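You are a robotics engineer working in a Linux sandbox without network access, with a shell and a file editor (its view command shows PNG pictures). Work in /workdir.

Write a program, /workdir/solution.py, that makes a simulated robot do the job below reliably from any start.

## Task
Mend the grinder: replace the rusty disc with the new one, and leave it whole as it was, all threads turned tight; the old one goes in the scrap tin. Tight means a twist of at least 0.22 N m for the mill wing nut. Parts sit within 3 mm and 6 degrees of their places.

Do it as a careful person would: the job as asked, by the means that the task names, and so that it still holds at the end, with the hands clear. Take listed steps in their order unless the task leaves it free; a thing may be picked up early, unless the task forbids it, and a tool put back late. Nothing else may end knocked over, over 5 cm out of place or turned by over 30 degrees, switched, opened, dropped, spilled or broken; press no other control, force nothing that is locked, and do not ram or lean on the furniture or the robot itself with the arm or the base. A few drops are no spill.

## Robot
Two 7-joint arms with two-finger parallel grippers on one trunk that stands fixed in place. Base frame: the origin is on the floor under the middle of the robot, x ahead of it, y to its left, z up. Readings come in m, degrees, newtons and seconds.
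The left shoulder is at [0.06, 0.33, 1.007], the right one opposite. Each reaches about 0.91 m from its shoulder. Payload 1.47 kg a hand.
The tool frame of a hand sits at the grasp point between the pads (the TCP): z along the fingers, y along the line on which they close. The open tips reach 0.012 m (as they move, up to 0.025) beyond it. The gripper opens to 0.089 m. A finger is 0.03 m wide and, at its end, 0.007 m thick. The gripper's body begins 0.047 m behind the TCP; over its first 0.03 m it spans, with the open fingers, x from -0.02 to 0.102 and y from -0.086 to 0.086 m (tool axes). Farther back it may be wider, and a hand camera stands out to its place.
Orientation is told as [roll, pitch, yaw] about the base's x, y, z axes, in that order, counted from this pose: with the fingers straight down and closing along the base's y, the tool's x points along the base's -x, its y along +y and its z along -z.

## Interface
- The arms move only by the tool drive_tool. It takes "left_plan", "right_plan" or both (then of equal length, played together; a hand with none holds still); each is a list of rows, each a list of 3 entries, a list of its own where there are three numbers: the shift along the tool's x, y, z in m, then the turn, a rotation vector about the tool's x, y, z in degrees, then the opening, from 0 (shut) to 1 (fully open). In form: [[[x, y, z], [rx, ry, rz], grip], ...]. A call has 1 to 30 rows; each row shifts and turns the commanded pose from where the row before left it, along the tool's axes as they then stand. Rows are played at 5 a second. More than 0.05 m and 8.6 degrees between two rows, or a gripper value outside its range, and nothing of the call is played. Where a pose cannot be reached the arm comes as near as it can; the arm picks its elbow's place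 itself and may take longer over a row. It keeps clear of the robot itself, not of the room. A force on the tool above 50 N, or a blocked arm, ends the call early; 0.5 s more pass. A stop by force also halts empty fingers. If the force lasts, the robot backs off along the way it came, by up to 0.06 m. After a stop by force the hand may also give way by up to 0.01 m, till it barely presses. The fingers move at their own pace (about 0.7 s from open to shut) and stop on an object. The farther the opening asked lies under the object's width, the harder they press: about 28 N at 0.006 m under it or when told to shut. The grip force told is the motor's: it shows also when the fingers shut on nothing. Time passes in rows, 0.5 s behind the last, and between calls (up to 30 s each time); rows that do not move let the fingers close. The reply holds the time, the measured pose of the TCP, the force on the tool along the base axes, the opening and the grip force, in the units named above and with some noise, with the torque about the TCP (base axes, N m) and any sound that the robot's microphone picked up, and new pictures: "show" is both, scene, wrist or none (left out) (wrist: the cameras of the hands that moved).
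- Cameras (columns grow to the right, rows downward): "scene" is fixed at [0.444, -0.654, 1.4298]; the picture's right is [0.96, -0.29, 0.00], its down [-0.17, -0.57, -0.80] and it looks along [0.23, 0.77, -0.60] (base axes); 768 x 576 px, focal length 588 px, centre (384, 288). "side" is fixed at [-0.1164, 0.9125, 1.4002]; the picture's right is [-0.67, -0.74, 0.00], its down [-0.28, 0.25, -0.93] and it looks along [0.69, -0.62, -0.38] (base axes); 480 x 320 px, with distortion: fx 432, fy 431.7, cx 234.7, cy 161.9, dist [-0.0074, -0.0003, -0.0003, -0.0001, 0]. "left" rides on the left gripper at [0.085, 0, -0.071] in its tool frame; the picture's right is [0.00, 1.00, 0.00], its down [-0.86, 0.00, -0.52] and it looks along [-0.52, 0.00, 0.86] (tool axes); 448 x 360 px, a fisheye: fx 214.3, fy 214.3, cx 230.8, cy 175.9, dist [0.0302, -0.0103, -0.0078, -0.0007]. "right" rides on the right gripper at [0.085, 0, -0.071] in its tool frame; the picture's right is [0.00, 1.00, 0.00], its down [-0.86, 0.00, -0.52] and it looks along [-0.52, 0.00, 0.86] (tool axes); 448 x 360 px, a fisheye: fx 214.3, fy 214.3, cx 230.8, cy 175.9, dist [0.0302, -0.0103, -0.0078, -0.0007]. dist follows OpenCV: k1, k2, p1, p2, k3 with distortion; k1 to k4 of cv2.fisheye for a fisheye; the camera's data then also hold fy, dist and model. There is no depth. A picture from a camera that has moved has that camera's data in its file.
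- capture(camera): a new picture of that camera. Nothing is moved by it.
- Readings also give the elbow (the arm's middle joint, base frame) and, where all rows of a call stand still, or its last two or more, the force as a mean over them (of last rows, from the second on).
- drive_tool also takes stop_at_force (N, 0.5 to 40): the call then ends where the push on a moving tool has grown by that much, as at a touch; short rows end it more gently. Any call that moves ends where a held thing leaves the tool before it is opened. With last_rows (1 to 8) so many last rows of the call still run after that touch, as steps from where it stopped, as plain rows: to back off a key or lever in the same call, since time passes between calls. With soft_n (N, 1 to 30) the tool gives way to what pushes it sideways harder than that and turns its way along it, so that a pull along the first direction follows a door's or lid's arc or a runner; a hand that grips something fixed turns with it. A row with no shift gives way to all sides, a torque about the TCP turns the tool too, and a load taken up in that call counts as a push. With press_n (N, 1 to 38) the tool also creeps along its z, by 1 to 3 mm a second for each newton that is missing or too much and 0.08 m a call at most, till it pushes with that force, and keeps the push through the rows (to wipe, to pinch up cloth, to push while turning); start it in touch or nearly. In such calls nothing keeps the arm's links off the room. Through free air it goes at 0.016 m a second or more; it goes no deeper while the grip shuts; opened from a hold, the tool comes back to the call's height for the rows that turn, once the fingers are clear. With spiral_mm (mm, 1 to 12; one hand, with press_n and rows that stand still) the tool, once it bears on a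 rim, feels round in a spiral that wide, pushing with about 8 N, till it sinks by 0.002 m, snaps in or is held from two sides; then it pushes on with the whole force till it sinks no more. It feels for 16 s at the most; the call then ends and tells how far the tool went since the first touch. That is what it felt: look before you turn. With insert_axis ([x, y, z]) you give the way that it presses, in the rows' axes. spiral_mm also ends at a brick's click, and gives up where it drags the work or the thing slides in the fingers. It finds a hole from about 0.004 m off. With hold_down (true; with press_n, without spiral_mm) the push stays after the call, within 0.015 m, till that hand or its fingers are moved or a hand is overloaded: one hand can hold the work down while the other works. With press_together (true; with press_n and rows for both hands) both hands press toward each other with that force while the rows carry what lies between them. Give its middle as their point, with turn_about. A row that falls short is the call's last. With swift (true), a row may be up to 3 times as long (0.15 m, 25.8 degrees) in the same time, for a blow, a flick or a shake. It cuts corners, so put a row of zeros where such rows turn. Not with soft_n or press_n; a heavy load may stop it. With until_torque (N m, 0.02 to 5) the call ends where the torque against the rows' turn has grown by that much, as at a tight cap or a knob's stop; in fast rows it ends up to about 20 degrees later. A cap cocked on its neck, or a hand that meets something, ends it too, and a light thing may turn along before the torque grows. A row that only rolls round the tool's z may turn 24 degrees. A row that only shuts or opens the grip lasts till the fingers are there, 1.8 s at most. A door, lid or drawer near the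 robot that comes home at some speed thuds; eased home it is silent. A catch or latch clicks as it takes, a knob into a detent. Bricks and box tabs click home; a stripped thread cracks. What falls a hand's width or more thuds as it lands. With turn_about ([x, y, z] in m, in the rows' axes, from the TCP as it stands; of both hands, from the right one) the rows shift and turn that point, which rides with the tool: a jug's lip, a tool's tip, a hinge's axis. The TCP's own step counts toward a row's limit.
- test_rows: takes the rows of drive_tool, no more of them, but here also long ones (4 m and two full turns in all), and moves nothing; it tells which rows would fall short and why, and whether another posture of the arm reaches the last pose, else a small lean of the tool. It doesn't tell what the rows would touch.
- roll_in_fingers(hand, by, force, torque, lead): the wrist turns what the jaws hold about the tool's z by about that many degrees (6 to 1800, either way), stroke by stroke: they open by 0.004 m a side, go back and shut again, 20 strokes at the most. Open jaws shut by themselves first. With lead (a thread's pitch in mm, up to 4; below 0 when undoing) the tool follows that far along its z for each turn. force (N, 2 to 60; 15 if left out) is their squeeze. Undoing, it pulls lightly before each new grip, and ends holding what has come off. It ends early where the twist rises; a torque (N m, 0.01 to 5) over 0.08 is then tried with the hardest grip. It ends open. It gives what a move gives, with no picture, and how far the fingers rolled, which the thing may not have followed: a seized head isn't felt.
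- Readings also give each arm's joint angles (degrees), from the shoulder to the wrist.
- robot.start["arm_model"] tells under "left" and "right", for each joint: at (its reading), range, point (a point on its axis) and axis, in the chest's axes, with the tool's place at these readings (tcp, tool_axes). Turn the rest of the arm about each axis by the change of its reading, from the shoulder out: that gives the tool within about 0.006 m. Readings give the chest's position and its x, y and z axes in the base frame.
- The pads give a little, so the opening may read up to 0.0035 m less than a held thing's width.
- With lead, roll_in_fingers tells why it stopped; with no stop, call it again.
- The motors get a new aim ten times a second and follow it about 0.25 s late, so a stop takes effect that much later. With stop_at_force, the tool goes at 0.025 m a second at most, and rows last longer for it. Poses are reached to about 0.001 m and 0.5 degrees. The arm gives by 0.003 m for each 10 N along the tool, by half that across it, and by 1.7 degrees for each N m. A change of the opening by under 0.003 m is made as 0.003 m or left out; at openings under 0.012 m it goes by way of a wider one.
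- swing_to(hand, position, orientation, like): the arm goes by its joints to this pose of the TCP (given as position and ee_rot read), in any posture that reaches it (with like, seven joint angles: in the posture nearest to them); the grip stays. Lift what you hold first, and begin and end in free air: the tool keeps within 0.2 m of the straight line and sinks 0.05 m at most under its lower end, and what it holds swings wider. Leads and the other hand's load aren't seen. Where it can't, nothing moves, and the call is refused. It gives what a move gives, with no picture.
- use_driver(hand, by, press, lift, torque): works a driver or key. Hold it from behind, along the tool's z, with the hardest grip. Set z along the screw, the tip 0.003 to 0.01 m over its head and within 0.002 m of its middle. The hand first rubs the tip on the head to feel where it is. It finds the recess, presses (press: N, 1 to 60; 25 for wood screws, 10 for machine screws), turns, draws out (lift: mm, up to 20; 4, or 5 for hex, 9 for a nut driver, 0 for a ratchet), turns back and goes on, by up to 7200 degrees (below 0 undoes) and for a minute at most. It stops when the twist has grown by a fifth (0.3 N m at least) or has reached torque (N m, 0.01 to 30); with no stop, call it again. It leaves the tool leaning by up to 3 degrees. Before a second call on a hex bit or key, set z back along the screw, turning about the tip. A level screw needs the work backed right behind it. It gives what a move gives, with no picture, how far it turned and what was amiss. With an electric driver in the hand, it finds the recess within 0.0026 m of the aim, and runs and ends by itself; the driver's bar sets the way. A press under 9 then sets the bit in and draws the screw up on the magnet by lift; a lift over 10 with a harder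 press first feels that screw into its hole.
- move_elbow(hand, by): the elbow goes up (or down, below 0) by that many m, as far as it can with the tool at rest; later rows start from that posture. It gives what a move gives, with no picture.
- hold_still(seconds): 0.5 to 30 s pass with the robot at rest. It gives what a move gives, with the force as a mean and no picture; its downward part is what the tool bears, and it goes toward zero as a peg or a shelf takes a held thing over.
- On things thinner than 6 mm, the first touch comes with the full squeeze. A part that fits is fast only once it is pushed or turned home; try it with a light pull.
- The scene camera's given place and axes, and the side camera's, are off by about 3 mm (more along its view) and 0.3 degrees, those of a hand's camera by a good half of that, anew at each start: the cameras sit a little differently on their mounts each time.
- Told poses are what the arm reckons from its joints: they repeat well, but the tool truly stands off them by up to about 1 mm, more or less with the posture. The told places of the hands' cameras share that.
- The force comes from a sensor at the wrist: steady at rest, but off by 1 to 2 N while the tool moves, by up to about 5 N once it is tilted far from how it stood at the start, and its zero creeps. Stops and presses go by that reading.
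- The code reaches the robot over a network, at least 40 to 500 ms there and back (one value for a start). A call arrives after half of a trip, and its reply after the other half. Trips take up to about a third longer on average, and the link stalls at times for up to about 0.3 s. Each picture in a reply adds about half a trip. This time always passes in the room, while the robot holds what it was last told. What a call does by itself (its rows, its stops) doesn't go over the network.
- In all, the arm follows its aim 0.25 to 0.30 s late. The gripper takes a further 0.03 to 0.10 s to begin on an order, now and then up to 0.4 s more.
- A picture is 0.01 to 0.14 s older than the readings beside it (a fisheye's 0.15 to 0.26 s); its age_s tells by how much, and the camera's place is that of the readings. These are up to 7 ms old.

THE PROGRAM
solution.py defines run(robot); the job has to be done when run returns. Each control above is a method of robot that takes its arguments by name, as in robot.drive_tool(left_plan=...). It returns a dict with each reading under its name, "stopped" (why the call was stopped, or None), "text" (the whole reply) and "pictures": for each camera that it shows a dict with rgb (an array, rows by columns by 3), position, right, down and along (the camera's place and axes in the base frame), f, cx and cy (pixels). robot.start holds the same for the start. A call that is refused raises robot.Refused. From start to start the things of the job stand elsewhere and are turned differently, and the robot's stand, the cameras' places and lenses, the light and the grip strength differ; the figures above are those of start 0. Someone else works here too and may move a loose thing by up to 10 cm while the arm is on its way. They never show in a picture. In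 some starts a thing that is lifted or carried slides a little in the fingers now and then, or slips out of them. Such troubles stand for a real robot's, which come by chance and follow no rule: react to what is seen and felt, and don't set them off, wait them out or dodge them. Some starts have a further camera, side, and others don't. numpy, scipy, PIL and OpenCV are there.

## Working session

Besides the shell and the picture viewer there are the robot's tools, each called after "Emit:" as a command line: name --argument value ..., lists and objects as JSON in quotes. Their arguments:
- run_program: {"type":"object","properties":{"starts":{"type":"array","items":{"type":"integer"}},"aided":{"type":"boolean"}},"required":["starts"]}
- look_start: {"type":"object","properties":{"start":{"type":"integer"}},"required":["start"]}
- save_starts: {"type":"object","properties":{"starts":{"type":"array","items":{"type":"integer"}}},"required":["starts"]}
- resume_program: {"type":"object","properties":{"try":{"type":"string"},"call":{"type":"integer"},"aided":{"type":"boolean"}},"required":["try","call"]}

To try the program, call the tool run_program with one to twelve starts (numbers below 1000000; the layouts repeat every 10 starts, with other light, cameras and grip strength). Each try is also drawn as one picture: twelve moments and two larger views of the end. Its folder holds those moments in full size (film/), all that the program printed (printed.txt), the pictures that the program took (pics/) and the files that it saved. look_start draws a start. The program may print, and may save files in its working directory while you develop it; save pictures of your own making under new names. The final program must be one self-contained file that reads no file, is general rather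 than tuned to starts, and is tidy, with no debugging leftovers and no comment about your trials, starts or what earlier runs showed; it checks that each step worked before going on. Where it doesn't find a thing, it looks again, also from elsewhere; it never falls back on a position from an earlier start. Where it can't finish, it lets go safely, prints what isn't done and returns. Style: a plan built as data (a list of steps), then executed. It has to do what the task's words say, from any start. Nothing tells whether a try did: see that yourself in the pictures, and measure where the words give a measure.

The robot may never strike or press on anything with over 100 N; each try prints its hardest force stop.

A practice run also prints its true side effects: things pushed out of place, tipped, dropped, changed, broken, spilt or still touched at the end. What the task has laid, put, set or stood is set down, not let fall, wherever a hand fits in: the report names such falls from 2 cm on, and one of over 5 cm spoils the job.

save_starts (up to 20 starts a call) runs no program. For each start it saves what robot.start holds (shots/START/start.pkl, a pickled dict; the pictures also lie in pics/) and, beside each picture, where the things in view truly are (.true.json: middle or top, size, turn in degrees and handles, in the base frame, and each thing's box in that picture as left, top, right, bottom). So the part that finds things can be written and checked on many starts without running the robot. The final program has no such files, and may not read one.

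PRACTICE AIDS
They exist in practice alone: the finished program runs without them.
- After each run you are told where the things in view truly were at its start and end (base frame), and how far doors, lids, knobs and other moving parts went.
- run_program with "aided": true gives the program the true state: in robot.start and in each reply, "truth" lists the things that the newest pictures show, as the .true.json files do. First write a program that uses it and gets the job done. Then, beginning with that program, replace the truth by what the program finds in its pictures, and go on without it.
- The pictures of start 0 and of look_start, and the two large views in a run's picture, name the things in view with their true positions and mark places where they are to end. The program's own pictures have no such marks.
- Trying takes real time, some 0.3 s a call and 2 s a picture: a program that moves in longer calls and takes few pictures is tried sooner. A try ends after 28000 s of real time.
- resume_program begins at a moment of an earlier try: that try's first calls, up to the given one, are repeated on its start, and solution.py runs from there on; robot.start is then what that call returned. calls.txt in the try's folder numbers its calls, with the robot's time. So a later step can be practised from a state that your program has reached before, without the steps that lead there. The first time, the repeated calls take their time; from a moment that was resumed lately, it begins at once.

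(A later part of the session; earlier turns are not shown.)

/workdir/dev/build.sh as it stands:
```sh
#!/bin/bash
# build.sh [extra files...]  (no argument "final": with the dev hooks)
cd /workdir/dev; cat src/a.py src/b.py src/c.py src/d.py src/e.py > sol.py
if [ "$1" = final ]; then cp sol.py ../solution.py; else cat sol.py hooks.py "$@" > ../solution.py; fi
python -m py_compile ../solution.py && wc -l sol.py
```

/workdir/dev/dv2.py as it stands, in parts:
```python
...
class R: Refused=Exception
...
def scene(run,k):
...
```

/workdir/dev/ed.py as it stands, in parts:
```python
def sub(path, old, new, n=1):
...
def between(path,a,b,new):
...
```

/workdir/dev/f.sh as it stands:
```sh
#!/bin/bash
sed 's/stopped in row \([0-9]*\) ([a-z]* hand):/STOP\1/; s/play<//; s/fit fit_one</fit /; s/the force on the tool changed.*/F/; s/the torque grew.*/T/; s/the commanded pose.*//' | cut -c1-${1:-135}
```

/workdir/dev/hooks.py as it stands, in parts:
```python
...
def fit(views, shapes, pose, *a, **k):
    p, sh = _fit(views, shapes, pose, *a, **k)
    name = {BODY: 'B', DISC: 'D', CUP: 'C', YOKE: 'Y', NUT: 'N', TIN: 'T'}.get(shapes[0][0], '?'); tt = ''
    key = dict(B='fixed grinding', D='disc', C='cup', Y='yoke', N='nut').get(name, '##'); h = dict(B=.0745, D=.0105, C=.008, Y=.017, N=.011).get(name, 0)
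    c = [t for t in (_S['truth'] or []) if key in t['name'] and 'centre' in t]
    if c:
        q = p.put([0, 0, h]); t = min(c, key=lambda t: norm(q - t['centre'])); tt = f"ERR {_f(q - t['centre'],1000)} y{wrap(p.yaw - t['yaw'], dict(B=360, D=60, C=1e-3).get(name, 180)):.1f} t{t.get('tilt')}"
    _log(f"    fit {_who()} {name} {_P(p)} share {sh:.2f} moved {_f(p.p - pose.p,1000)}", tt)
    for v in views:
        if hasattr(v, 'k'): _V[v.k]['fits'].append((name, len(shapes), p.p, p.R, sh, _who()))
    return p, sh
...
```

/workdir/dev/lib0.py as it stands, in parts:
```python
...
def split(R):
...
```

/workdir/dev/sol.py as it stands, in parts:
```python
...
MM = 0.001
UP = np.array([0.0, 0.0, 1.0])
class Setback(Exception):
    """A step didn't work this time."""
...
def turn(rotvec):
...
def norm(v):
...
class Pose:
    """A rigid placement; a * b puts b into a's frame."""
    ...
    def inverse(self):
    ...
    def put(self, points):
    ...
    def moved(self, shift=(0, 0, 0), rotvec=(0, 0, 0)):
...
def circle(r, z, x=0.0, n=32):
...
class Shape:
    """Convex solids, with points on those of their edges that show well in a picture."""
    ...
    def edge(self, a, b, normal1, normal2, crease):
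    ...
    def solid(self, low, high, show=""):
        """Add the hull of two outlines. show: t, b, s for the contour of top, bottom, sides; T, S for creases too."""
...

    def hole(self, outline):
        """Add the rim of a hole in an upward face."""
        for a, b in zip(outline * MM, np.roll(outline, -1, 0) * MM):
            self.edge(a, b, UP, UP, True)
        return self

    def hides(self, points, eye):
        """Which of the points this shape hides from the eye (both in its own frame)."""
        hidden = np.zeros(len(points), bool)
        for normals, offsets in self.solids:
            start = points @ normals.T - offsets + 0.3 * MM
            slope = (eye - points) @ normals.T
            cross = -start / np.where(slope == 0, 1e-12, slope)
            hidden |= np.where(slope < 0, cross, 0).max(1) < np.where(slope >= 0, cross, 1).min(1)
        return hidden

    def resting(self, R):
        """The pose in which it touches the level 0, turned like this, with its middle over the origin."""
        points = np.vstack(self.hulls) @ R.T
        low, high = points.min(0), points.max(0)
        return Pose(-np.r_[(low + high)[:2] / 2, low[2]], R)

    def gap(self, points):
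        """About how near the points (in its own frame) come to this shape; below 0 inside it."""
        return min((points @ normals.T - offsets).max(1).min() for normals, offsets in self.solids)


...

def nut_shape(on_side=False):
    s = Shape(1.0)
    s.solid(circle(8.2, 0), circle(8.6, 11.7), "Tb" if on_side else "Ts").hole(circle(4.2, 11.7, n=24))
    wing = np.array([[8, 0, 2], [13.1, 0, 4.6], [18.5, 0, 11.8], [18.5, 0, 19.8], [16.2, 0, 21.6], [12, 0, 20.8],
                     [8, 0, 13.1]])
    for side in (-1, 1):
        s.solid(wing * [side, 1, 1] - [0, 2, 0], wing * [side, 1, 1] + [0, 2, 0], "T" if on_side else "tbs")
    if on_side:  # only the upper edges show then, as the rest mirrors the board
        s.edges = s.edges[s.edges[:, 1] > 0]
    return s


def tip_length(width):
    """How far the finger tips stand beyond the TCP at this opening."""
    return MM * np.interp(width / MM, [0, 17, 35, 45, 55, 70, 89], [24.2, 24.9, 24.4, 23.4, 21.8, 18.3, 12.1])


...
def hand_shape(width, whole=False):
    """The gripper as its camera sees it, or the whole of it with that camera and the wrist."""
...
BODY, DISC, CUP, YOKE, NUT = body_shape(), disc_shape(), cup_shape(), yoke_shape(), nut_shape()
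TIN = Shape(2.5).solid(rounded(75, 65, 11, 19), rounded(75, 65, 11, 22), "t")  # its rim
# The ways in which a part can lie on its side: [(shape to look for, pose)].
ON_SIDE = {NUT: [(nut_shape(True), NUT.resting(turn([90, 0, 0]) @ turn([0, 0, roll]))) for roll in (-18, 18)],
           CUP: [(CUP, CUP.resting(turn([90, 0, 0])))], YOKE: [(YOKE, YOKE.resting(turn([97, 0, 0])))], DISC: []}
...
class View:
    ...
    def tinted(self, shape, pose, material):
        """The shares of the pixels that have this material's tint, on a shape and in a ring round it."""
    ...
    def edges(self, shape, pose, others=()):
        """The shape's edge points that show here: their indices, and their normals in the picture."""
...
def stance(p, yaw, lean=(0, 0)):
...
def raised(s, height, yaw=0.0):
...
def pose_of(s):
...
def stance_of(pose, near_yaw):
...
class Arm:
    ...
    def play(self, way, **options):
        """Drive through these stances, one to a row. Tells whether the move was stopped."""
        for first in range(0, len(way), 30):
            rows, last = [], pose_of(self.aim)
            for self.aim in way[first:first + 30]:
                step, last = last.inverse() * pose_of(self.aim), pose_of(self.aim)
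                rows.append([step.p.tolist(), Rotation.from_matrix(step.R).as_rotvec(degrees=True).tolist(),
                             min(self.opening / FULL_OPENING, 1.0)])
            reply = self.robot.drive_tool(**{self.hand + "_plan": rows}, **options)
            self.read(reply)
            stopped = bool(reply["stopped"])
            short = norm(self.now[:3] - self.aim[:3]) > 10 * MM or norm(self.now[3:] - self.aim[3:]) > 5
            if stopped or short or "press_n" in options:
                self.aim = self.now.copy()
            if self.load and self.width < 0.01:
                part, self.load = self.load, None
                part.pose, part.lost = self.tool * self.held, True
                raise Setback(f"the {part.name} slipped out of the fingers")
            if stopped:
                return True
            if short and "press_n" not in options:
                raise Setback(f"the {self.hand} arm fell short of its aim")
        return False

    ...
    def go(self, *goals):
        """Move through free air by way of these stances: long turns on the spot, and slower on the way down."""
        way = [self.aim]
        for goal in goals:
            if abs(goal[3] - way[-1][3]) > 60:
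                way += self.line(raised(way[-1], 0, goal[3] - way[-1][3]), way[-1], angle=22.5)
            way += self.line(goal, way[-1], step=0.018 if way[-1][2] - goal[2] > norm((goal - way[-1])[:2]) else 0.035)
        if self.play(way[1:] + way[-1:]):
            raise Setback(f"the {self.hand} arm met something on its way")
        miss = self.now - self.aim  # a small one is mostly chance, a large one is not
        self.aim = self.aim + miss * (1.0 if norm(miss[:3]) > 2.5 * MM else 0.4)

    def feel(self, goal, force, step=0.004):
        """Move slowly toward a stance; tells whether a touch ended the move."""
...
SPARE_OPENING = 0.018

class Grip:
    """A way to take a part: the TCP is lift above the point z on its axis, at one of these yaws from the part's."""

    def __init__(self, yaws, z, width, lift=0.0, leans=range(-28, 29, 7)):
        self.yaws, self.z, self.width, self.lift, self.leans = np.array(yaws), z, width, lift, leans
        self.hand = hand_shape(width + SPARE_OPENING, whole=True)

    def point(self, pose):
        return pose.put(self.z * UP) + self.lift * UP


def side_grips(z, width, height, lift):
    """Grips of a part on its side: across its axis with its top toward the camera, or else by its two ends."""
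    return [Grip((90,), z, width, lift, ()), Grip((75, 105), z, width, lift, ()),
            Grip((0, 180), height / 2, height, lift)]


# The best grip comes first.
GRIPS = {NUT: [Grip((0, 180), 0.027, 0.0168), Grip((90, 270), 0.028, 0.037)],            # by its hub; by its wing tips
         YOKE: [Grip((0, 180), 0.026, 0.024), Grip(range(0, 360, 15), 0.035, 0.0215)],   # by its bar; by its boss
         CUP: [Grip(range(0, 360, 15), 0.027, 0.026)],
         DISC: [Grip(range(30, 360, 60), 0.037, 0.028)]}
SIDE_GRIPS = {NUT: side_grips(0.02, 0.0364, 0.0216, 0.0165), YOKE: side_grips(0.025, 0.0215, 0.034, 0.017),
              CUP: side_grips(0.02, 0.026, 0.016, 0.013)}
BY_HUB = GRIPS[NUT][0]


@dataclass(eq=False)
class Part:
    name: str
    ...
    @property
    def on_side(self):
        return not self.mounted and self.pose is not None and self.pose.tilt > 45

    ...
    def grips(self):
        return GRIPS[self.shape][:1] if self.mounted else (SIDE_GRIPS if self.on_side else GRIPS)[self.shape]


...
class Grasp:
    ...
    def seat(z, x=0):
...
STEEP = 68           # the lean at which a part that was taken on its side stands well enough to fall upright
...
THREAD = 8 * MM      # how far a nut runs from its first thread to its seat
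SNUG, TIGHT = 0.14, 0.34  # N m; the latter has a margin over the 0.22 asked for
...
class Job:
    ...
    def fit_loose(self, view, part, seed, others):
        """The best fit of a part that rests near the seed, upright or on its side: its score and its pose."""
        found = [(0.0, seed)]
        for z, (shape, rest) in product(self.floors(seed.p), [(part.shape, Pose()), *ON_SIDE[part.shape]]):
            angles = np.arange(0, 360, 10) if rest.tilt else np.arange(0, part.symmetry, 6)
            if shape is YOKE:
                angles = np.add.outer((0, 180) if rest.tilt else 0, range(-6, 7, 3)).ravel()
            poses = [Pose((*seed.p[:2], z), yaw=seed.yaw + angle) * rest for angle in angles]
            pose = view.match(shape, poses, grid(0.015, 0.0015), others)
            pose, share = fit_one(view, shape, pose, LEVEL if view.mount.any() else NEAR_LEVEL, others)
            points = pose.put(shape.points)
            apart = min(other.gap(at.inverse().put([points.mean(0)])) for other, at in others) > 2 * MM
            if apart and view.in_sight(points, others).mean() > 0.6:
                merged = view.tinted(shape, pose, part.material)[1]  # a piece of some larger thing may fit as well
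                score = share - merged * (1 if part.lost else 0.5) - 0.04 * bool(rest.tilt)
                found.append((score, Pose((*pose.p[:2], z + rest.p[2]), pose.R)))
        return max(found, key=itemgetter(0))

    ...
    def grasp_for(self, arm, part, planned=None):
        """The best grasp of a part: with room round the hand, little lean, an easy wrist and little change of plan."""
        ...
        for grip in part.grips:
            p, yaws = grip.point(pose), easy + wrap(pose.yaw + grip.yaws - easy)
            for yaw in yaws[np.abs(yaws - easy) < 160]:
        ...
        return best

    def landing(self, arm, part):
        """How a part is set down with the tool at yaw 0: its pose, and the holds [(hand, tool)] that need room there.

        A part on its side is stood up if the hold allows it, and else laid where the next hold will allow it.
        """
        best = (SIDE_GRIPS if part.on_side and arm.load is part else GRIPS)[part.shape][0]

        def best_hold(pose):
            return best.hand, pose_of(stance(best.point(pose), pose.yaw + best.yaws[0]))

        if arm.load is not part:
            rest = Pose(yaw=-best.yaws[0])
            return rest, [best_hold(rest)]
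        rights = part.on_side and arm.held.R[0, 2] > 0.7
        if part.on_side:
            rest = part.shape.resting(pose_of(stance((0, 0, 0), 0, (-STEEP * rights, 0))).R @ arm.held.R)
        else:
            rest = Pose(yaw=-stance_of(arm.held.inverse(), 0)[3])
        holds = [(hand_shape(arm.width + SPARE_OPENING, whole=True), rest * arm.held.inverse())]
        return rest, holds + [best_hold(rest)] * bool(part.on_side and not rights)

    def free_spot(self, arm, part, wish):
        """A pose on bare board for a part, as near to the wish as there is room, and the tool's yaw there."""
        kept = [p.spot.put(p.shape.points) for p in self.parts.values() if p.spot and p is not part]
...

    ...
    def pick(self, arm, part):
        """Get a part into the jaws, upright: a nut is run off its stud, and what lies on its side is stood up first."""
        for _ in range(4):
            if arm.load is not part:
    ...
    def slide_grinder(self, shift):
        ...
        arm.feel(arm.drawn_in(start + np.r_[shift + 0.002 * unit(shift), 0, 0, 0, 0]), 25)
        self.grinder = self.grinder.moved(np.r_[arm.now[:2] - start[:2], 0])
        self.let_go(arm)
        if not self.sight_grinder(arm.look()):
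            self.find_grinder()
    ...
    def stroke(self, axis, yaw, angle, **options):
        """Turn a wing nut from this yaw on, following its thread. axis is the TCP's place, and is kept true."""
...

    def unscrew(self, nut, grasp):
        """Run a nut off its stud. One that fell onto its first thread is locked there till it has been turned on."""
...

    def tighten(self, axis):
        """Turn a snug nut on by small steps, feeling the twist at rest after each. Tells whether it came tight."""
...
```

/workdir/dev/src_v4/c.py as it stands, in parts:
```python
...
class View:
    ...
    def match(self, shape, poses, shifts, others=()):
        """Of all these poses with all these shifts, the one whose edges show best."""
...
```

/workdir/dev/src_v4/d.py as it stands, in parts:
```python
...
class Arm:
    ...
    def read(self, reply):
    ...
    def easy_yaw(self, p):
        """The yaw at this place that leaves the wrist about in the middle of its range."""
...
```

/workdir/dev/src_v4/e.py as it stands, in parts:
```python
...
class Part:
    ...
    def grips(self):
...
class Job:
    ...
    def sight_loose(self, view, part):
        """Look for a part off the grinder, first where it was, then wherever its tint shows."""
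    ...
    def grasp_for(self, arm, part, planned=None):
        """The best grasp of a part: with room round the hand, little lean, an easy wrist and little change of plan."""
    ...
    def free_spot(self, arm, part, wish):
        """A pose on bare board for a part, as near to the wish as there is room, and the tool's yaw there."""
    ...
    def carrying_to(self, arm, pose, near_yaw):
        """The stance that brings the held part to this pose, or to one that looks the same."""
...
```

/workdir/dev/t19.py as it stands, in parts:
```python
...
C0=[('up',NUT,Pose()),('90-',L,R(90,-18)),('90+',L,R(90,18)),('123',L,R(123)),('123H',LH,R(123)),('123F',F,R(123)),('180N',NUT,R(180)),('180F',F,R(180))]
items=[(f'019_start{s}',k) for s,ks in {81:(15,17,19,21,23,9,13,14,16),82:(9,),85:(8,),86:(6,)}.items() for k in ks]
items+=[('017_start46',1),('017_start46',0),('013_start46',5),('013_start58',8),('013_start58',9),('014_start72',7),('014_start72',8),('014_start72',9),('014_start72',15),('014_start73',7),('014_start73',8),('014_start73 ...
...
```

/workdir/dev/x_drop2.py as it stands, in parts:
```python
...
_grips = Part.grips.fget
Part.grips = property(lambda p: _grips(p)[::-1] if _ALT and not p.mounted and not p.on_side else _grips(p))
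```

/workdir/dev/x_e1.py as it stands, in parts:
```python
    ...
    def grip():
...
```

```bash
cd /workdir/dev; for s in 81 88; do grep -B7 -A3 -m1 "fell short" ../runs/019_start$s/log.txt | ./f.sh 220; echo; done; grep -h "feel<slide_grinder" ../runs/01[3-9]*/log.txt | ./f.sh 200 | sed 's/.*n\([0-9]*\) \[/n\1 [/' | head -70
```

```text
146 LOOK 10 reach_for<slide_grinder<make_room
    fit sight_grinder<sight_part B [727.8 264.7 729.5] y-84.9 t0.0 share 0.93 moved [-0.2 -0.4 0.0] ERR [-0.2 0.7 -0.0] y0.1 t0
    fit sight_mounted<sight_part Y [727.9 264.8 847.8] y-84.9 t0.0 share 0.97 moved [0.1 0.1 0.3] ERR [-0.1 0.8 -0.2] y0.1 t0
147 337s l go<reach_for n2 [728.0 264.8 898.9] y95 e[0.2 0.1 0.4][-0.1 0.0 0.0] F[0.1 0.2 0.2] T0.00 w41.9 
148 340s l feel<reach_for n7 [727.6 264.4 873.5] y95 e[-0.2 -0.3 0.0][-0.1 0.0 0.0] F[0.4 -0.1 0.2] T0.00 w41.9 
149 342s l jaws<slide_grinder n1 [727.6 264.5 874.0] y95 e[-0.2 -0.2 0.5][-0.0 0.0 0.0] F[0.3 -0.1 0.4] T-0.01 w24.0 
150 347s l feel<slide_grinder n19 [719.4 202.7 874.6] y95 e[1.8 10.0 1.1][0.3 0.1 1.0] F[1.7 10.2 2.3] T-0.14 w24.0 
!!! Setback the left arm fell short of its aim
--- recover
151 349s l jaws<let_go n1 [719.4 205.5 874.1] y95 e[0.0 2.8 -0.5][0.1 -0.1 -0.4] F[0.2 -0.1 0.4] T0.00 w41.6 
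152 351s l go<let_go n2 [717.5 193.4 906.3] y95 e[-1.9 -9.3 -0.3][-0.3 -0.0 -0.9] F[0.0 -0.5 0.5] T0.00 w41.6 

    fit sight_grinder<sight_part B [709.3 145.3 731.1] y-95.1 t0.0 share 0.94 moved [-0.3 -0.2 0.0] ERR [0.3 0.3 1.6] y-0.1 t0
    fit sight_mounted<sight_part Y [709.4 145.4 849.2] y-95.0 t0.0 share 0.97 moved [0.1 0.1 0.1] ERR [0.4 0.4 1.2] y-0.0 t0
146 320s l go<reach_for n2 [709.0 145.2 900.2] y85 e[-0.3 -0.1 0.1][0.2 0.1 -0.0] F[0.3 0.1 0.7] T0.00 w41.9 
147 322s l feel<reach_for n7 [709.0 145.5 874.9] y85 e[-0.3 0.2 -0.2][0.2 0.1 -0.0] F[0.2 -0.2 0.6] T0.00 w41.9 
148 323s l jaws<slide_grinder n1 [709.0 144.6 875.4] y85 e[-0.3 -0.7 0.3][-0.0 -0.2 0.1] F[-2.0 -1.4 2.4] T0.02 w24.1 
149 327s l feel<slide_grinder n20 [643.7 120.6 875.7] y85 e[6.2 6.1 0.6][0.5 1.1 0.6] F[8.0 3.7 0.5] T0.01 w24.1 
150 329s l jaws<let_go n1 [645.1 121.7 875.2] y85 e[7.6 7.2 0.1][0.4 0.6 0.3] F[0.3 0.0 0.3] T-0.01 w42.2 
!!! Setback the left arm fell short of its aim
--- recover
151 330s l go<let_go n2 [637.9 113.5 906.7] y85 e[-7.2 -8.2 -0.5][-0.5 -0.6 -0.1] F[0.1 0.0 0.5] T-0.01 w42.2 
!!! recover Setback the left arm fell short of its aim

n5 [700.7 356.9 876.3] y226 e[3.0 -0.2 0.7][-0.2 0.4 -0.1] F[7.9 1.2 0.0] T-0.04 w23.9 
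n7 [723.2 308.9 874.7] y247 e[3.5 0.1 -0.1][-0.1 0.5 0.2] F[10.2 0.5 -0.1] T-0.03 w24.1 
n6 [742.6 309.1 874.4] y247 e[-3.4 -0.5 -0.4][0.3 -0.6 0.0] F[-12.6 -0.2 3.6] T0.03 w24.1 
n3 [699.4 268.7 874.8] y129 e[2.7 -0.8 -0.3][-0.0 0.3 0.1] F[8.4 -0.8 0.0] T-0.04 w23.9 
n13 [690.9 188.1 874.9] y116 e[2.7 -2.3 0.1][-0.1 0.4 -0.0] F[9.8 -2.8 -0.1] T0.06 w23.9 
n13 [735.6 175.5 874.9] y116 e[-4.6 0.2 0.1][-0.3 -0.7 0.1] F[-11.0 3.8 2.9] T-0.12 w23.9 
n3 [734.8 391.6 874.1] y104 e[3.5 -0.3 -0.6][0.1 0.6 0.0] F[9.1 0.9 -0.2] T0.07 w23.9 
n6 [709.8 143.0 875.3] y84 e[3.8 -2.4 1.1][-0.2 0.6 -0.5] F[11.1 -4.1 0.1] T-0.03 w24.1 
n8 [717.1 287.7 874.7] y112 e[2.6 -0.8 -0.3][-0.2 0.5 -0.0] F[7.8 -0.9 -0.2] T0.05 w24.1 
n8 [743.5 284.8 874.5] y112 e[-2.6 0.7 -0.5][0.3 -0.6 -0.0] F[-8.2 1.0 1.7] T-0.03 w24.1 
n5 [700.1 357.2 874.7] y226 e[2.5 -0.4 0.0][0.0 0.1 -0.1] F[7.7 1.4 -0.4] T-0.04 w24.0 
n5 [714.1 360.0 874.8] y227 e[-3.0 0.3 0.1][0.5 -0.3 0.1] F[-8.1 -0.3 2.8] T0.14 w24.0 
n4 [700.0 268.7 874.8] y129 e[3.3 -0.8 -0.1][0.1 0.3 -0.0] F[10.8 -0.4 -0.1] T0.06 w24.0 
n26 [686.6 309.7 876.9] y160 e[3.1 0.8 0.9][0.4 1.0 -0.1] F[9.6 0.0 0.2] T0.02 w24.2 
n5 [699.9 357.9 874.4] y226 e[2.7 0.4 0.0][-0.1 0.4 -0.1] F[7.3 0.2 0.1] T-0.04 w24.0 
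n13 [692.7 190.0 874.2] y116 e[3.9 -1.2 -0.1][0.2 0.5 -0.2] F[10.7 -2.5 0.3] T0.04 w23.9 
n3 [734.7 391.4 874.7] y104 e[3.4 -0.4 0.3][-0.0 0.4 0.1] F[9.8 0.6 0.2] T0.13 w24.0 
n7 [722.2 306.2 875.6] y246 e[2.7 -1.0 0.0][-0.2 0.5 -0.1] F[8.4 0.6 0.3] T-0.03 w24.0 
n5 [709.5 144.9 874.5] y85 e[3.1 -1.3 0.0][-0.0 0.4 -0.2] F[9.4 -3.3 -0.1] T-0.14 w24.0 
n8 [717.8 287.1 874.9] y112 e[3.1 -1.4 0.7][0.1 0.6 0.0] F[10.8 -1.1 0.0] T0.00 w24.0 
n20 [681.6 79.2 874.1] y84 e[2.0 7.8 -0.1][-0.0 0.0 0.5] F[2.7 7.7 0.5] T-0.08 w24.1 
n4 [699.3 269.5 875.1] y128 e[2.6 -0.2 -0.1][0.0 0.1 -0.1] F[7.9 -1.6 0.5] T0.09 w24.2 
n19 [719.4 202.7 874.6] y95 e[1.8 10.0 1.1][0.3 0.1 1.0] F[1.7 10.2 2.3] T-0.14 w24.0 
n19 [711.2 145.4 873.7] y95 e[1.9 10.1 0.2][0.3 0.2 1.0] F[2.0 10.1 1.9] T-0.12 w24.0 
n5 [700.4 356.1 875.2] y226 e[3.0 -0.6 0.0][-0.1 0.2 -0.1] F[8.8 1.3 0.1] T-0.06 w24.0 
n21 [652.0 301.5 875.3] y227 e[2.0 6.4 0.1][0.2 0.4 0.3] F[4.3 6.4 -0.1] T-0.08 w24.0 
n14 [693.3 190.4 874.8] y116 e[4.2 -1.1 0.4][0.1 0.4 -0.0] F[9.4 -2.4 0.0] T0.06 w24.0 
n6 [684.1 197.4 874.3] y127 e[2.3 -0.8 -0.1][0.2 0.3 -0.1] F[8.5 -2.7 -0.3] T0.05 w24.0 
n4 [733.5 392.1 874.3] y104 e[2.4 0.1 -0.5][0.1 0.6 0.2] F[8.1 0.7 -0.1] T0.00 w24.0 
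n21 [722.6 156.8 875.3] y249 e[1.6 8.1 0.9][0.1 -0.0 0.2] F[1.2 7.6 0.8] T-0.10 w24.0 
n7 [714.6 143.1 874.9] y249 e[2.3 7.3 0.5][0.3 0.1 0.5] F[3.9 7.3 -0.1] T-0.10 w24.0 
n6 [723.1 309.5 873.6] y246 e[2.9 0.5 -0.5][-0.2 0.4 0.0] F[9.0 1.2 0.2] T-0.04 w24.0 
n6 [708.8 145.5 875.5] y85 e[2.6 -1.0 0.4][0.1 0.6 -0.3] F[7.2 -2.8 0.2] T0.08 w24.1 
n20 [643.7 120.6 875.7] y85 e[6.2 6.1 0.6][0.5 1.1 0.6] F[8.0 3.7 0.5] T0.01 w24.1 
n18 [651.1 57.2 875.4] y85 e[4.0 7.3 0.3][0.3 -0.2 0.4] F[0.1 8.1 3.4] T-0.15 w24.1 
n8 [718.4 287.2 874.6] y112 e[3.3 -1.1 -0.2][0.1 0.3 -0.1] F[8.1 -0.2 0.0] T0.16 w24.0 
n20 [688.9 222.6 874.5] y112 e[2.0 6.5 -0.3][0.5 0.1 0.1] F[1.7 7.2 0.6] T-0.01 w24.0 
n5 [680.2 215.7 874.8] y112 e[2.6 4.4 0.0][0.3 0.4 0.1] F[5.9 5.3 -0.1] T0.02 w24.0 
```

```bash
cd /workdir/dev; cat > t20.py <<'E'
import re,glob,sys
for f in sorted(glob.glob('/workdir/runs/01[3-9]*/log.txt')+glob.glob('/workdir/runs/02*/log.txt')):
    if len(sys.argv)>1 and sys.argv[1] not in f: continue
    L=open(f).read().split('\n');prev=None;out=[];z0=None
    for l in L:
        m=re.match(r'(\d+) \d+s l (\S+) n\d+ \[(\S+) (\S+) (\S+)\] y(\S+) e\S+ \S+ \S+ \S+ \S+ F\[(\S+) (\S+) (\S+)\] T(\S+) w(\S+)(.*)',l)
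        if not m: continue
        z=float(m[5]);F=[float(m[k]) for k in (7,8,9)]
        if 'feel<reach_for' in m[2]:
            if out: print(f.split('/')[3][:3],f.split('/')[3][-2:],' '.join(out))
            out=[];z0=z
        if 'feel<unscrew' in m[2]:
            out.append(f"{prev[0]-z0:.1f}{'S' if 'stopped' in m[12] else '>'}{z-prev[0]:+.1f}(f{(prev[1][0]**2+prev[1][1]**2)**.5:.0f},{F[2]:.0f})")
        prev=(z,F)
    if out: print(f.split('/')[3][:3],f.split('/')[3][-2:],' '.join(out))
E
python t20.py | cut -c1-200
```

```text
013 42 7.4S+0.0(f1,0) 7.7S+0.0(f1,0) 8.8>+3.8(f0,0)
013 42 6.9S+0.0(f0,0) 8.2S+0.0(f4,0) 8.7>+4.0(f0,-0)
013 44 7.3S+0.0(f1,0) 7.8S+0.0(f3,1) 8.3>+4.1(f2,-0)
013 44 8.0S+0.0(f3,0) 7.7S+0.0(f3,0) 8.8S+1.3(f3,0) 9.7S+2.3(f3,1) 9.1S+2.6(f3,0) 10.1>+3.9(f0,-0)
013 46 7.9S+0.0(f1,-1) 8.1S+0.0(f1,0) 8.8S+1.8(f3,-0) 9.4>+3.9(f0,-0)
013 47 7.4S+0.0(f0,0) 7.2S+0.0(f2,0) 7.7S+2.1(f3,-0) 8.5S+1.9(f2,0) 8.5>+4.9(f0,-0)
013 47 7.5S+0.0(f0,-0) 8.1S+0.0(f2,-0) 8.6S+1.9(f3,-0) 9.0S+3.0(f2,0) 9.0S+1.8(f2,0) 10.5>+3.5(f0,-0)
013 50 8.1S+0.0(f0,0) 8.5S+0.0(f0,-0) 8.4>+4.4(f0,-0)
013 50 7.8S+0.0(f1,-0) 8.7S+0.0(f2,-0) 10.4S-0.1(f3,-0) 11.0S+0.6(f7,-1) 11.5S+0.7(f4,-1) 11.3S+1.4(f3,0) 11.1S+1.8(f3,0) 11.8S+0.5(f8,-0) 14.2>+3.2(f1,-0)
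013 51 7.2S+0.0(f1,0) 7.8S+0.0(f3,0) 8.7>+2.4(f3,-1)
013 51 6.6S+0.0(f1,-0) 8.5S+0.0(f3,1) 8.5S+0.1(f3,0) 9.4S+1.8(f4,-0) 10.2S+1.9(f3,-0) 10.3>+4.2(f0,-1)
013 53 8.4S+0.0(f0,-0) 8.1S+0.0(f3,-0) 9.2S+2.1(f3,1) 9.9>+3.9(f0,-0)
013 53 8.8S+0.0(f1,-0) 9.3S-0.1(f4,0) 9.6S+3.3(f3,0) 10.0>+3.8(f1,-0)
013 55 8.2S+0.0(f1,0) 8.3S+0.0(f2,-0) 8.8>+3.7(f3,-0)
013 55 7.9S+0.0(f2,0) 8.5S+0.1(f2,0) 9.1S+1.5(f2,1) 9.8S+1.7(f4,1) 10.3>+2.9(f2,-1)
013 58 8.1S+0.0(f0,0) 8.7S+0.0(f0,0) 9.4S+1.9(f2,0) 9.9S+2.2(f3,1) 9.7S+2.0(f3,1) 11.5S+2.1(f3,0) 11.2>+4.2(f0,0)
013 59 6.9S+0.0(f1,-0) 7.5S+0.0(f1,0) 7.7S+2.2(f3,0) 7.9S+2.7(f2,0) 9.3S+2.2(f3,-1) 10.2S+1.1(f3,0) 11.3>+3.5(f0,-1)
013 59 7.6S+0.0(f0,-1) 7.4S+0.0(f1,-0) 8.0S+1.1(f4,0) 9.4S+2.3(f3,0) 8.5>+4.2(f0,-0)
013 62 7.8S+0.0(f1,-1) 8.3S+0.0(f1,-0) 8.6>+4.1(f0,-0)
013 62 7.9S+0.0(f1,-0) 7.1S+0.0(f2,-0) 7.9>+4.4(f0,-1)
013 64 7.3S+0.0(f1,0) 8.7S+0.0(f0,0) 8.4>+3.9(f0,-0)
013 64 8.3S+0.0(f1,-0) 7.8S+0.0(f0,-0) 9.5>+3.1(f0,-0)
014 70 6.8S+0.0(f0,0) 6.7S+0.0(f3,-0) 8.6S+0.8(f3,0) 9.4S-0.3(f2,-0) 9.3>+3.9(f0,-0)
014 70 0.5S+2.5(f6,-0) 1.5S+1.6(f5,-0) 2.4S+2.5(f4,-0) 2.5S+2.6(f5,-0) 3.9>+4.0(f0,-0)
014 71 7.8S+0.0(f0,0) 8.3S+0.0(f0,0) 9.1>+3.8(f1,-0)
014 71 3.5S+0.6(f5,0) 0.4S+1.4(f8,0) 2.4S+0.3(f4,-0) 3.4S+1.4(f5,-0) 3.6S+1.6(f4,0) 4.3S+1.8(f3,0) 3.8S+2.6(f3,-0) 5.5S+1.9(f2,0) 5.8S+2.1(f3,0) 6.8S+1.8(f2,0) 7.6S+2.0(f2,0) 6.5>+4.6(f1,-0)
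014 71 7.6S+0.0(f0,0) 7.5S+0.0(f4,0) 8.0S+2.4(f2,0) 7.3S+3.7(f3,0) 8.5>+3.7(f1,-0)
014 72 7.9S+0.0(f1,-0) 7.7S+0.0(f1,0) 7.8>+4.0(f1,0)
014 72 8.1S+0.1(f1,0) 8.5S+0.0(f3,0) 8.7S+2.2(f3,0) 8.6S+3.1(f3,1) 9.2>+4.3(f1,0)
014 73 7.0S+0.0(f0,0) 8.7S+0.0(f0,-0) 8.2>+4.1(f0,-0)
014 73 7.9S+0.0(f0,0) 8.0S+0.0(f1,0) 8.9>+4.2(f1,-0)
014 74 6.1S+0.0(f1,-0) 6.1S+0.0(f2,0) 7.6S+2.8(f4,-0) 7.6S+2.5(f4,-0) 8.5>+4.5(f1,-0)
014 74 7.1S+0.0(f0,-1) 8.2S+0.0(f3,-0) 9.3S+1.3(f4,-0) 9.5S+0.8(f3,-0) 9.9S+1.5(f2,-0) 10.2>+4.0(f0,-1)
014 75 8.0S+0.0(f0,0) 8.8S+0.0(f0,-0) 8.6S+3.1(f2,0) 8.9>+4.2(f0,-0)
014 75 6.6S+0.0(f0,0) 7.2S+0.0(f4,0) 7.1S+2.0(f3,0) 8.1>+4.4(f2,-0)
014 75 0.5S+0.0(f3,-0) 1.4>+3.7(f0,0)
014 76 7.5S+0.0(f0,0) 7.5S+0.0(f4,1) 8.6S+1.8(f3,1) 8.7S+1.5(f3,1) 10.3S+2.1(f3,1) 9.9>+4.4(f0,0)
014 76 0.0>+3.7(f0,0)
014 77 7.8S+0.0(f1,-0) 7.9S+0.0(f2,0) 9.6S+2.0(f3,-0) 8.7>+5.1(f0,-0)
014 77 7.9S+0.0(f1,-0) 8.0S+0.0(f3,-0) 8.4S+0.2(f2,-0) 9.0S+2.9(f2,0) 9.0>+4.7(f1,-0)
014 78 8.2S+0.0(f0,-0) 8.1S+0.0(f1,0) 8.2>+3.8(f0,-0)
014 78 0.5S+0.2(f2,0) 1.7S+1.3(f4,0) 2.4>+4.0(f0,-1)
014 79 6.9S+0.0(f0,0) 7.3S+0.0(f0,0) 8.8>+3.6(f0,-0)
019 80 8.2S+0.0(f0,0) 8.9S+0.0(f3,-0) 9.8S+1.1(f3,0) 10.5>+3.3(f1,-0)
019 80 0.3>+4.3(f1,0)
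019 80 6.7S+0.0(f1,0) 7.5S+0.0(f4,0) 7.9S+1.1(f6,0) 9.2>+4.2(f2,0)
019 81 7.6S+0.0(f0,-0) 7.6S+0.0(f0,-0) 8.7>+4.0(f0,-0)
019 81 7.1S+0.0(f1,0) 8.0S+0.0(f1,0) 8.1>+4.4(f0,0)
019 82 6.9S+0.0(f3,0) 7.1S+0.0(f2,0) 7.7>+4.9(f0,-0)
019 83 7.0S+0.0(f1,0) 8.8S+0.0(f3,-0) 9.8S+0.9(f5,-1) 10.4S+1.3(f3,0) 10.9>+2.8(f1,-0)
019 83 0.8S+2.3(f4,-0) 1.6S+2.4(f3,-0) 1.3S+0.0(f6,-0) 1.8S-0.1(f5,-0) 3.6S+0.9(f8,-0) 4.7S+0.8(f6,-0) 4.2S+1.3(f5,-1) 6.4S+0.4(f7,-0) 5.9S+0.9(f3,-0) 6.7S+1.2(f4,-1) 7.3S+1.3(f3,-1) 7.8S+1.9(f3,0) 7.
019 83 7.0S+0.0(f2,-0) 7.1S+0.1(f6,1) 8.1S+0.0(f5,0) 8.5>+4.3(f0,-0)
019 84 5.7S+0.0(f0,0) 6.4S+0.0(f0,1) 7.8>+4.4(f1,0)
019 84 7.2S+0.0(f0,0) 7.1S+0.0(f4,0) 7.5S+0.2(f6,0) 8.9>+3.9(f0,0)
019 84 0.5>+4.2(f1,0)
019 85 7.6S+0.0(f1,-0) 8.1S+0.0(f4,0) 8.5S+1.9(f3,-0) 9.2S+1.8(f3,0) 10.0>+3.6(f0,-0)
019 86 7.4S+0.0(f0,-0) 7.5S+0.0(f1,0) 7.4>+4.3(f1,-0)
019 87 7.8S+0.0(f0,-0) 8.1S+0.0(f0,0) 8.2>+3.9(f0,0)
019 87 7.4S+0.0(f1,0) 7.6S+0.0(f1,0) 8.5>+4.5(f0,-0)
019 88 8.0S+0.0(f0,0) 8.1S+0.1(f1,0) 8.0S+3.2(f3,0) 8.7S+2.6(f3,1) 10.0S+2.5(f1,0) 10.3>+3.7(f0,0)
019 89 6.8S+0.0(f0,0) 7.7S+0.0(f3,-0) 8.1S+1.9(f2,-0) 8.3>+4.6(f0,-0)
```

```bash
cd /workdir/dev; cat ed.py; cat > p1.py <<'E'
from ed import *
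between(b,'    def hole(self, outline):','    def hides(','''    def hole(self, outline, face=UP):
        """Add the rim of a hole in a face."""
        for a, b in zip(outline * MM, np.roll(outline, -1, 0) * MM):
            self.edge(a, b, face, face, True)
        return self

''')
between(b,'    def resting(self, R):','    def gap(','''    def bounds(self, pose):
        points = pose.put(np.vstack(self.hulls))
        return points.min(0), points.max(0)

    def resting(self, R):
        """The pose in which it touches the level 0, turned like this, with its middle over the origin."""
        low, high = self.bounds(Pose(R=R))
        return Pose(-np.r_[(low + high)[:2] / 2, low[2]], R)

''')
between(b,'def nut_shape(','def tip_length','''def nut_shape(hub="Ts", wings="tbs", one_face=False):
    s = Shape(1.0)
    s.solid(circle(8.2, 0), circle(8.6, 11.7), hub).hole(circle(4.2, 11.7, n=24)).hole(circle(4.2, 0, n=24), -UP)
    wing = np.array([[8, 0, 2], [13.1, 0, 4.6], [18.5, 0, 11.8], [18.5, 0, 19.8], [16.2, 0, 21.6], [12, 0, 20.8],
                     [8, 0, 13.1]])
    for side in (-1, 1):
        s.solid(wing * [side, 1, 1] - [0, 2, 0], wing * [side, 1, 1] + [0, 2, 0], wings)
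    if one_face:  # the other one lies down and mirrors the board
        s.edges = s.edges[s.edges[:, 1] > 0]
    return s


def fallen(shape, tilt, roll=0):
    return shape, shape.resting(turn([tilt, 0, 0]) @ turn([0, 0, roll]))


''')
between(b,'# The ways in which a part can lie','\n\n# ----' if False else None,'') if False else None
s=open(b).read();i=s.index('# The ways in which a part can lie')
s=s[:i]+'''LYING_NUT, UPTURNED_NUT = nut_shape("Tb", "T", one_face=True), nut_shape("b")
# The ways in which a part can lie after a fall, other than upright: [(shape to look for, pose)].
FALLEN = {NUT: [fallen(LYING_NUT, 90, -18), fallen(LYING_NUT, 90, 18), fallen(LYING_NUT, 123), fallen(UPTURNED_NUT, 180)],
          CUP: [fallen(CUP, 90)], YOKE: [fallen(YOKE, 97)], DISC: []}


'''
s=s.replace('''FALLEN = {NUT: [fallen(LYING_NUT, 90, -18), fallen(LYING_NUT, 90, 18), fallen(LYING_NUT, 123), fallen(UPTURNED_NUT, 180)],
          CUP: [fallen(CUP, 90)], YOKE: [fallen(YOKE, 97)], DISC: []}''','''FALLEN = {NUT: [fallen(LYING_NUT, 90, -18), fallen(LYING_NUT, 90, 18), fallen(LYING_NUT, 123),
                fallen(UPTURNED_NUT, 180)],
          CUP: [fallen(CUP, 90)], YOKE: [fallen(YOKE, 97)], DISC: []}''')
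open(b,'w').write(s)

between(e,'class Grip:','# The best grip comes first.','''class Grip:
    """A way to take a part: by the point z on its axis, at one of these yaws from the part's."""

    def __init__(self, yaws, z, width, leans=range(-28, 29, 7)):
        self.yaws, self.z, self.width, self.leans = np.array(yaws), z, width, leans
        self.hand = hand_shape(width + SPARE_OPENING, whole=True)

    def point(self, shape, pose):
        return pose.put(self.z * UP)


class SideGrip(Grip):
    """The same for a fallen part. The finger tips go down to the board, and stand ahead of that point by so much."""

    def __init__(self, yaws, z, width, ahead=0.0):
        super().__init__(yaws, z, width, leans=())
        self.ahead = ahead

    def point(self, shape, pose):
        p = pose.put(self.z * UP) + self.ahead * np.cross(pose.R[:, 0], UP)
        return np.r_[p[:2], shape.bounds(pose)[0][2] + tip_length(self.width) + 0.5 * MM]


def side_grips(z, width, height):
    """Across its axis with its top toward the camera and its foot standing out of the jaws; or by its two ends."""
    return [SideGrip((90,), z, width, 0.006), SideGrip((75, 105), z, width, 0.006), SideGrip((0, 180), height / 2, height)]


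''')
sub(e,'''    return [SideGrip((90,), z, width, 0.006), SideGrip((75, 105), z, width, 0.006), SideGrip((0, 180), height / 2, height)]''','''    return [SideGrip(yaws, z, width, 0.006) for yaws in ((90,), (75, 105))] + [SideGrip((0, 180), height / 2, height)]''')
between(e,'SIDE_GRIPS = {','BY_HUB =','''SIDE_GRIPS = {NUT: side_grips(0.016, 0.0364, 0.0216), YOKE: side_grips(0.019, 0.0215, 0.034),
              CUP: side_grips(0.014, 0.026, 0.016)}
''')
sub(e,'*ON_SIDE[part.shape]','*FALLEN[part.shape]')
sub(e,'grip.point(pose), easy','grip.point(part.shape, pose), easy')
sub(e,'best.point(pose)','best.point(part.shape, pose)')
between(e,'''        """How a part is set down with the tool at yaw 0''','    def free_spot','''        """How a part is set down with the tool at yaw 0: its pose, and the holds [(hand, tool)] that need room there.

        A fallen part is tipped toward upright if the hold allows it: onto its side, and from there onto its foot.
        """
        best = (SIDE_GRIPS if part.fallen and arm.load is part else GRIPS)[part.shape][0]

        def best_hold(pose):
            return best.hand, pose_of(stance(best.point(part.shape, pose), pose.yaw + best.yaws[0]))

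        if arm.load is not part:
            rest = Pose(yaw=-best.yaws[0])
            return rest, [best_hold(rest)]
        if part.fallen:
            tipping = STEEP if part.pose.tilt < 105 else min(STEEP, part.pose.tilt - 85)
            lean = -tipping if abs(arm.held.R[1, 0]) > 0.7 else 0
            rest = part.shape.resting(pose_of(stance((0, 0, 0), 0, (lean, 0))).R @ arm.held.R)
        else:
            rest = Pose(yaw=-stance_of(arm.held.inverse(), 0)[3])
        holds = [(hand_shape(arm.width + SPARE_OPENING, whole=True), rest * arm.held.inverse())]
        return rest, holds + [best_hold(rest)] * (rest.tilt > 45)

''')
s=open(e).read().replace('.on_side','.fallen').replace('def on_side','def fallen');open(e,'w').write(s)
sub(e,'''what lies on its side is stood up first."""
        for _ in range(4):''','''what has fallen over is stood up first."""
        for _ in range(6):''')
sub(e,'''        self.grinder = self.grinder.moved(np.r_[arm.now[:2] - start[:2], 0])
''','''        self.grinder = self.grinder.moved(np.r_[arm.now[:2] - start[:2], 0])
        arm.play([arm.now])  # takes the strain off the arm
''')
sub(d,'''            short = norm(self.now[:3] - self.aim[:3]) > 10 * MM or norm(self.now[3:] - self.aim[3:]) > 5
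''','''            miss = self.now - self.aim
            short = norm(miss[:3]) > (10 + norm(self.force)) * MM or norm(miss[3:]) > 5  # the arm gives under a load
''')
between(e,'    def unscrew(self','    def tighten','''    def lifts_off(self):
        """Pull lightly on the held nut. Rubbing on its stud may end a pull too, so go on as long as it rises."""
        arm = self.left
        for _ in range(5):
            before = arm.now[2]
            if not arm.feel(raised(arm.aim, 0.004), 2, step=0.001):
                break
            if arm.now[2] < before + 0.6 * MM:
                return False
        return True

    def unscrew(self, nut, grasp):
        """Run a nut off its stud. One that fell onto its first thread is locked there till it has been turned on."""
        arm, axis, yaw = self.left, grasp.stance[:3].copy(), grasp.stance[3]
        seated = self.level + nut.seat.p[2] + BY_HUB.z
        locked = nut.rise > THREAD / 2
        for count in range(26):
            low, high = arm.yaw_range
            axis[2] = min(axis[2], seated + THREAD + MM)
            if locked:
                self.stroke(axis, yaw + 180 * (yaw - 45 < low), -45, until_torque=SNUG)
                yaw = arm.now[3]
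            yaw -= 180 * (yaw - 180 > low)
            guard = {"until_torque": SNUG} if count or nut.rise else {}
            locked = self.stroke(axis, yaw, min(180, high - yaw), **guard)
            yaw, nut.rise = arm.now[3], axis[2] - seated
            if nut.rise > 0.8 * THREAD and self.lifts_off():
                nut.rise = arm.now[2] - seated
                return
        raise Setback(f"the {nut.name} doesn't come off its thread")

''')
E
python p1.py; sed -i 's/ON_SIDE/FALLEN/g' t1[0-5].py; sed -i 's/p.on_side/p.fallen/' x_drop2.py; sed -i "s/TIN: 'T'}/TIN: 'T', LYING_NUT: 'L', UPTURNED_NUT: 'U'}/; s/N='nut')/N='nut', L='nut', U='nut')/; s/N=.011)/N=.011, L=.011, U=.011)/" hooks.py; sed -i 's/T=TIN)/T=TIN,L=LYING_NUT,U=UPTURNED_NUT)/' dv2.py; ./build.sh; diff <(cat src_v4/*.py) sol.py | grep -c '^[<>]'; grep -n "on_side\|ON_SIDE\|\.lift" sol.py; awk 'length>120' sol.py
```

```text
def sub(path, old, new, n=1):
    s=open(path).read(); assert s.count(old)==n,(path,s.count(old),old[:60]); open(path,'w').write(s.replace(old,new))
def between(path,a,b,new):
    s=open(path).read();i=s.index(a);j=s.index(b,i);open(path,'w').write(s[:i]+new+s[j:])
a,b,c,d,e=[f'/workdir/dev/src/{x}.py' for x in 'abcde']
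1471 sol.py
120
1235:            if nut.rise > 0.8 * THREAD and self.lifts_off():
```

```bash
cd /workdir/dev; cat > t21.py <<'E'
from dv2 import *
import time
for s,k in [(81,15),(82,9),(85,8),(86,6),(87,11),(88,10),(89,12),(82,7),(86,5)]:
    d,v,j=scene(f'019_start{s}',k);t=[t for t in d['truth'] if 'nut' in t['name'] and t['tilt']>100][0]
    part=min([p for p in j.parts.values() if p.shape is NUT and not p.mounted],key=lambda p:norm(p.pose.p-t['centre']));part.lost=True
    t0=time.time();ok=j.sight_loose(v,part);t1=time.time();arm=j.left
    g=j.grasp_for(arm,part)
    print(s,k,ok,round(part.pose.tilt),((part.pose.put([0,0,.011])-t['centre'])*1e3).round(1),'grip',part.grips.index(g.grip),g.stance[3:].round(),'z',round((g.stance[2]-j.level)*1e3,1),'room',round(g.room*1e3),f'{t1-t0:.1f}s')
    for stage in range(4):
        arm.load=part;arm.held=pose_of(g.stance).inverse()*part.pose;arm.width=g.grip.width
        pose,yaw=j.free_spot(arm,part,j.parking);s_=j.carrying_to(arm,pose,yaw)
        tips=pose_of(s_).put([[x*MM,0,tip_length(arm.width)] for x in (-15,15)])[:,2].min()
        print('     ->',pose.p.round(2),'tilt',round(pose.tilt),'yaw-easy',round(s_[3]-arm.easy_yaw(s_)),'lean',round(norm(s_[4:])),'finger low',round((tips-j.level)*1e3,1),f'{time.time()-t1:.1f}s')
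        if pose.tilt<45: break
        arm.load=None;part.pose=Pose(np.r_[pose.p[:2],j.level],yaw=pose.yaw)*FALLEN[NUT][2 if pose.tilt>105 else 0][1];g=j.grasp_for(arm,part);print('     grip',part.grips.index(g.grip),'room',round(g.room*1e3))
E
python t21.py
```

```text
81 15 True 180 [-0.2  1.2 -0.9] grip 0 [59.  0.  0.] z 24.8 room -30 3.8s
     -> [0.66 0.37 0.74] tilt 112 yaw-easy 30 lean 68 finger low -3.9 0.6s
     grip 0 room 20
     -> [0.66 0.37 0.74] tilt 85 yaw-easy 30 lean 38 finger low 0.6 1.2s
     grip 0 room 20
     -> [0.66 0.39 0.73] tilt 22 yaw-easy 30 lean 68 finger low 6.3 1.6s
82 9 True 123 [1.2 0.2 0.8] grip 2 [218.   0.   0.] z 25.3 room 10 3.0s
     -> [0.7  0.6  0.74] tilt 123 yaw-easy 60 lean 0 finger low 0.5 0.2s
     grip 0 room 20
     -> [0.7  0.56 0.74] tilt 85 yaw-easy 0 lean 38 finger low 0.6 0.3s
     grip 0 room 20
     -> [0.62 0.25 0.73] tilt 22 yaw-easy 91 lean 68 finger low 6.3 2.2s
85 8 True 123 [0.6 1.8 0.4] grip 0 [260.   0.   0.] z 24.8 room 20 3.0s
     -> [0.66 0.66 0.74] tilt 85 yaw-easy -90 lean 38 finger low 0.6 0.1s
     grip 0 room 20
     -> [0.67 0.65 0.73] tilt 22 yaw-easy -61 lean 68 finger low 6.3 0.3s
86 6 False 90 [4.2 1.5 1. ] grip 0 [198.   0.   0.] z 24.8 room -9 2.6s
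     -> [0.61 0.48 0.73] tilt 22 yaw-easy -61 lean 68 finger low 6.3 1.2s
87 11 True 123 [-1.1  0.2 -0.3] grip 0 [231.   0.   0.] z 24.8 room 20 1.5s
     -> [0.69 0.6  0.74] tilt 85 yaw-easy 0 lean 38 finger low 0.6 1.9s
     grip 0 room 20
     -> [0.58 0.56 0.73] tilt 22 yaw-easy 0 lean 68 finger low 6.3 4.3s
88 10 True 123 [0.8 0.7 0.7] grip 0 [183.   2.   0.] z 25.3 room 6 1.6s
     -> [0.71 0.33 0.74] tilt 87 yaw-easy 0 lean 38 finger low 0.7 0.1s
     grip 0 room 20
     -> [0.61 0.38 0.73] tilt 22 yaw-easy 0 lean 68 finger low 6.3 0.3s
89 12 True 123 [-0.7  0.2  0.4] grip 0 [189.   0.   0.] z 24.8 room 12 1.5s
     -> [0.61 0.53 0.74] tilt 85 yaw-easy -60 lean 38 finger low 0.6 0.1s
     grip 0 room 20
     -> [0.64 0.55 0.73] tilt 22 yaw-easy -61 lean 68 finger low 6.3 0.3s
82 7 True 123 [0.6 0.1 0.8] grip 2 [215.   0.   0.] z 25.3 room 7 3.0s
     -> [0.7  0.6  0.74] tilt 123 yaw-easy 60 lean 0 finger low 0.5 0.2s
     grip 0 room 20
     -> [0.7  0.56 0.74] tilt 85 yaw-easy 0 lean 38 finger low 0.6 0.3s
     grip 0 room 20
     -> [0.62 0.25 0.73] tilt 22 yaw-easy 91 lean 68 finger low 6.3 2.1s
86 5 True 123 [-0.1  0.2 -0. ] grip 0 [194.   0.   0.] z 24.8 room -10 3.0s
     -> [0.67 0.48 0.74] tilt 85 yaw-easy 90 lean 38 finger low 0.6 0.1s
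     grip 0 room 20
     -> [0.61 0.48 0.73] tilt 22 yaw-easy -61 lean 68 finger low 6.3 1.4s
```

```bash
cd /workdir/dev; cat > t22.py <<'E'
from dv2 import *
import sol,sys
s,k=sys.argv[1],int(sys.argv[2])
d,v,j=scene(s,k);t=[t for t in d['truth'] if 'nut' in t['name'] and t['tilt']>45][0];print(t)
part=min([p for p in j.parts.values() if p.shape is NUT and not p.mounted],key=lambda p:norm(p.pose.p-t['centre']));part.lost=True
f=sol.fit_one
def g(view,shape,pose,*a,**k):
    p,sh=f(view,shape,pose,*a,**k);print(round(p.tilt),round(p.yaw),((p.put([0,0,.011])-t['centre'])*1e3).round(1),round(sh,2),np.round(view.tinted(shape,p,'steel'),2));return p,sh
sol.fit_one=g
print(j.sight_loose(v,part))
E
python t22.py 019_start86 6
```

```text
{'name': 'mill wing nut', 'centre': [0.75, 0.349, 0.738], 'size': [0.038, 0.017, 0.022], 'yaw': 104.0, 'tilt': 123, 'foot_top_z': [0.725, 0.751]}
0 105 [-2.8 -1.5  3.4] 0.38 [0.86 0.46]
90 -35 [-7.  -1.7  1. ] 0.4 [0.64 0.41]
90 120 [0.9 7.9 1. ] 0.46 [0.76 0.49]
123 105 [ 0.2  0.2 -0. ] 0.82 [0.93 0.34]
180 -102 [-1.9  6.3  3. ] 0.38 [0.91 0.35]
0 116 [  11.4 -120.4    3.4] 0.29 [0.62 0.45]
90 171 [  12.9 -116.9    1. ] 0.45 [0.71 0.37]
90 90 [  22.4 -131.6    1. ] 0.85 [0.54 0.2 ]
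123 -13 [  27.8 -121.2   -0. ] 0.49 [0.38 0.21]
180 -72 [   8.3 -109.4    3. ] 0.27 [0.65 0.5 ]
False
```

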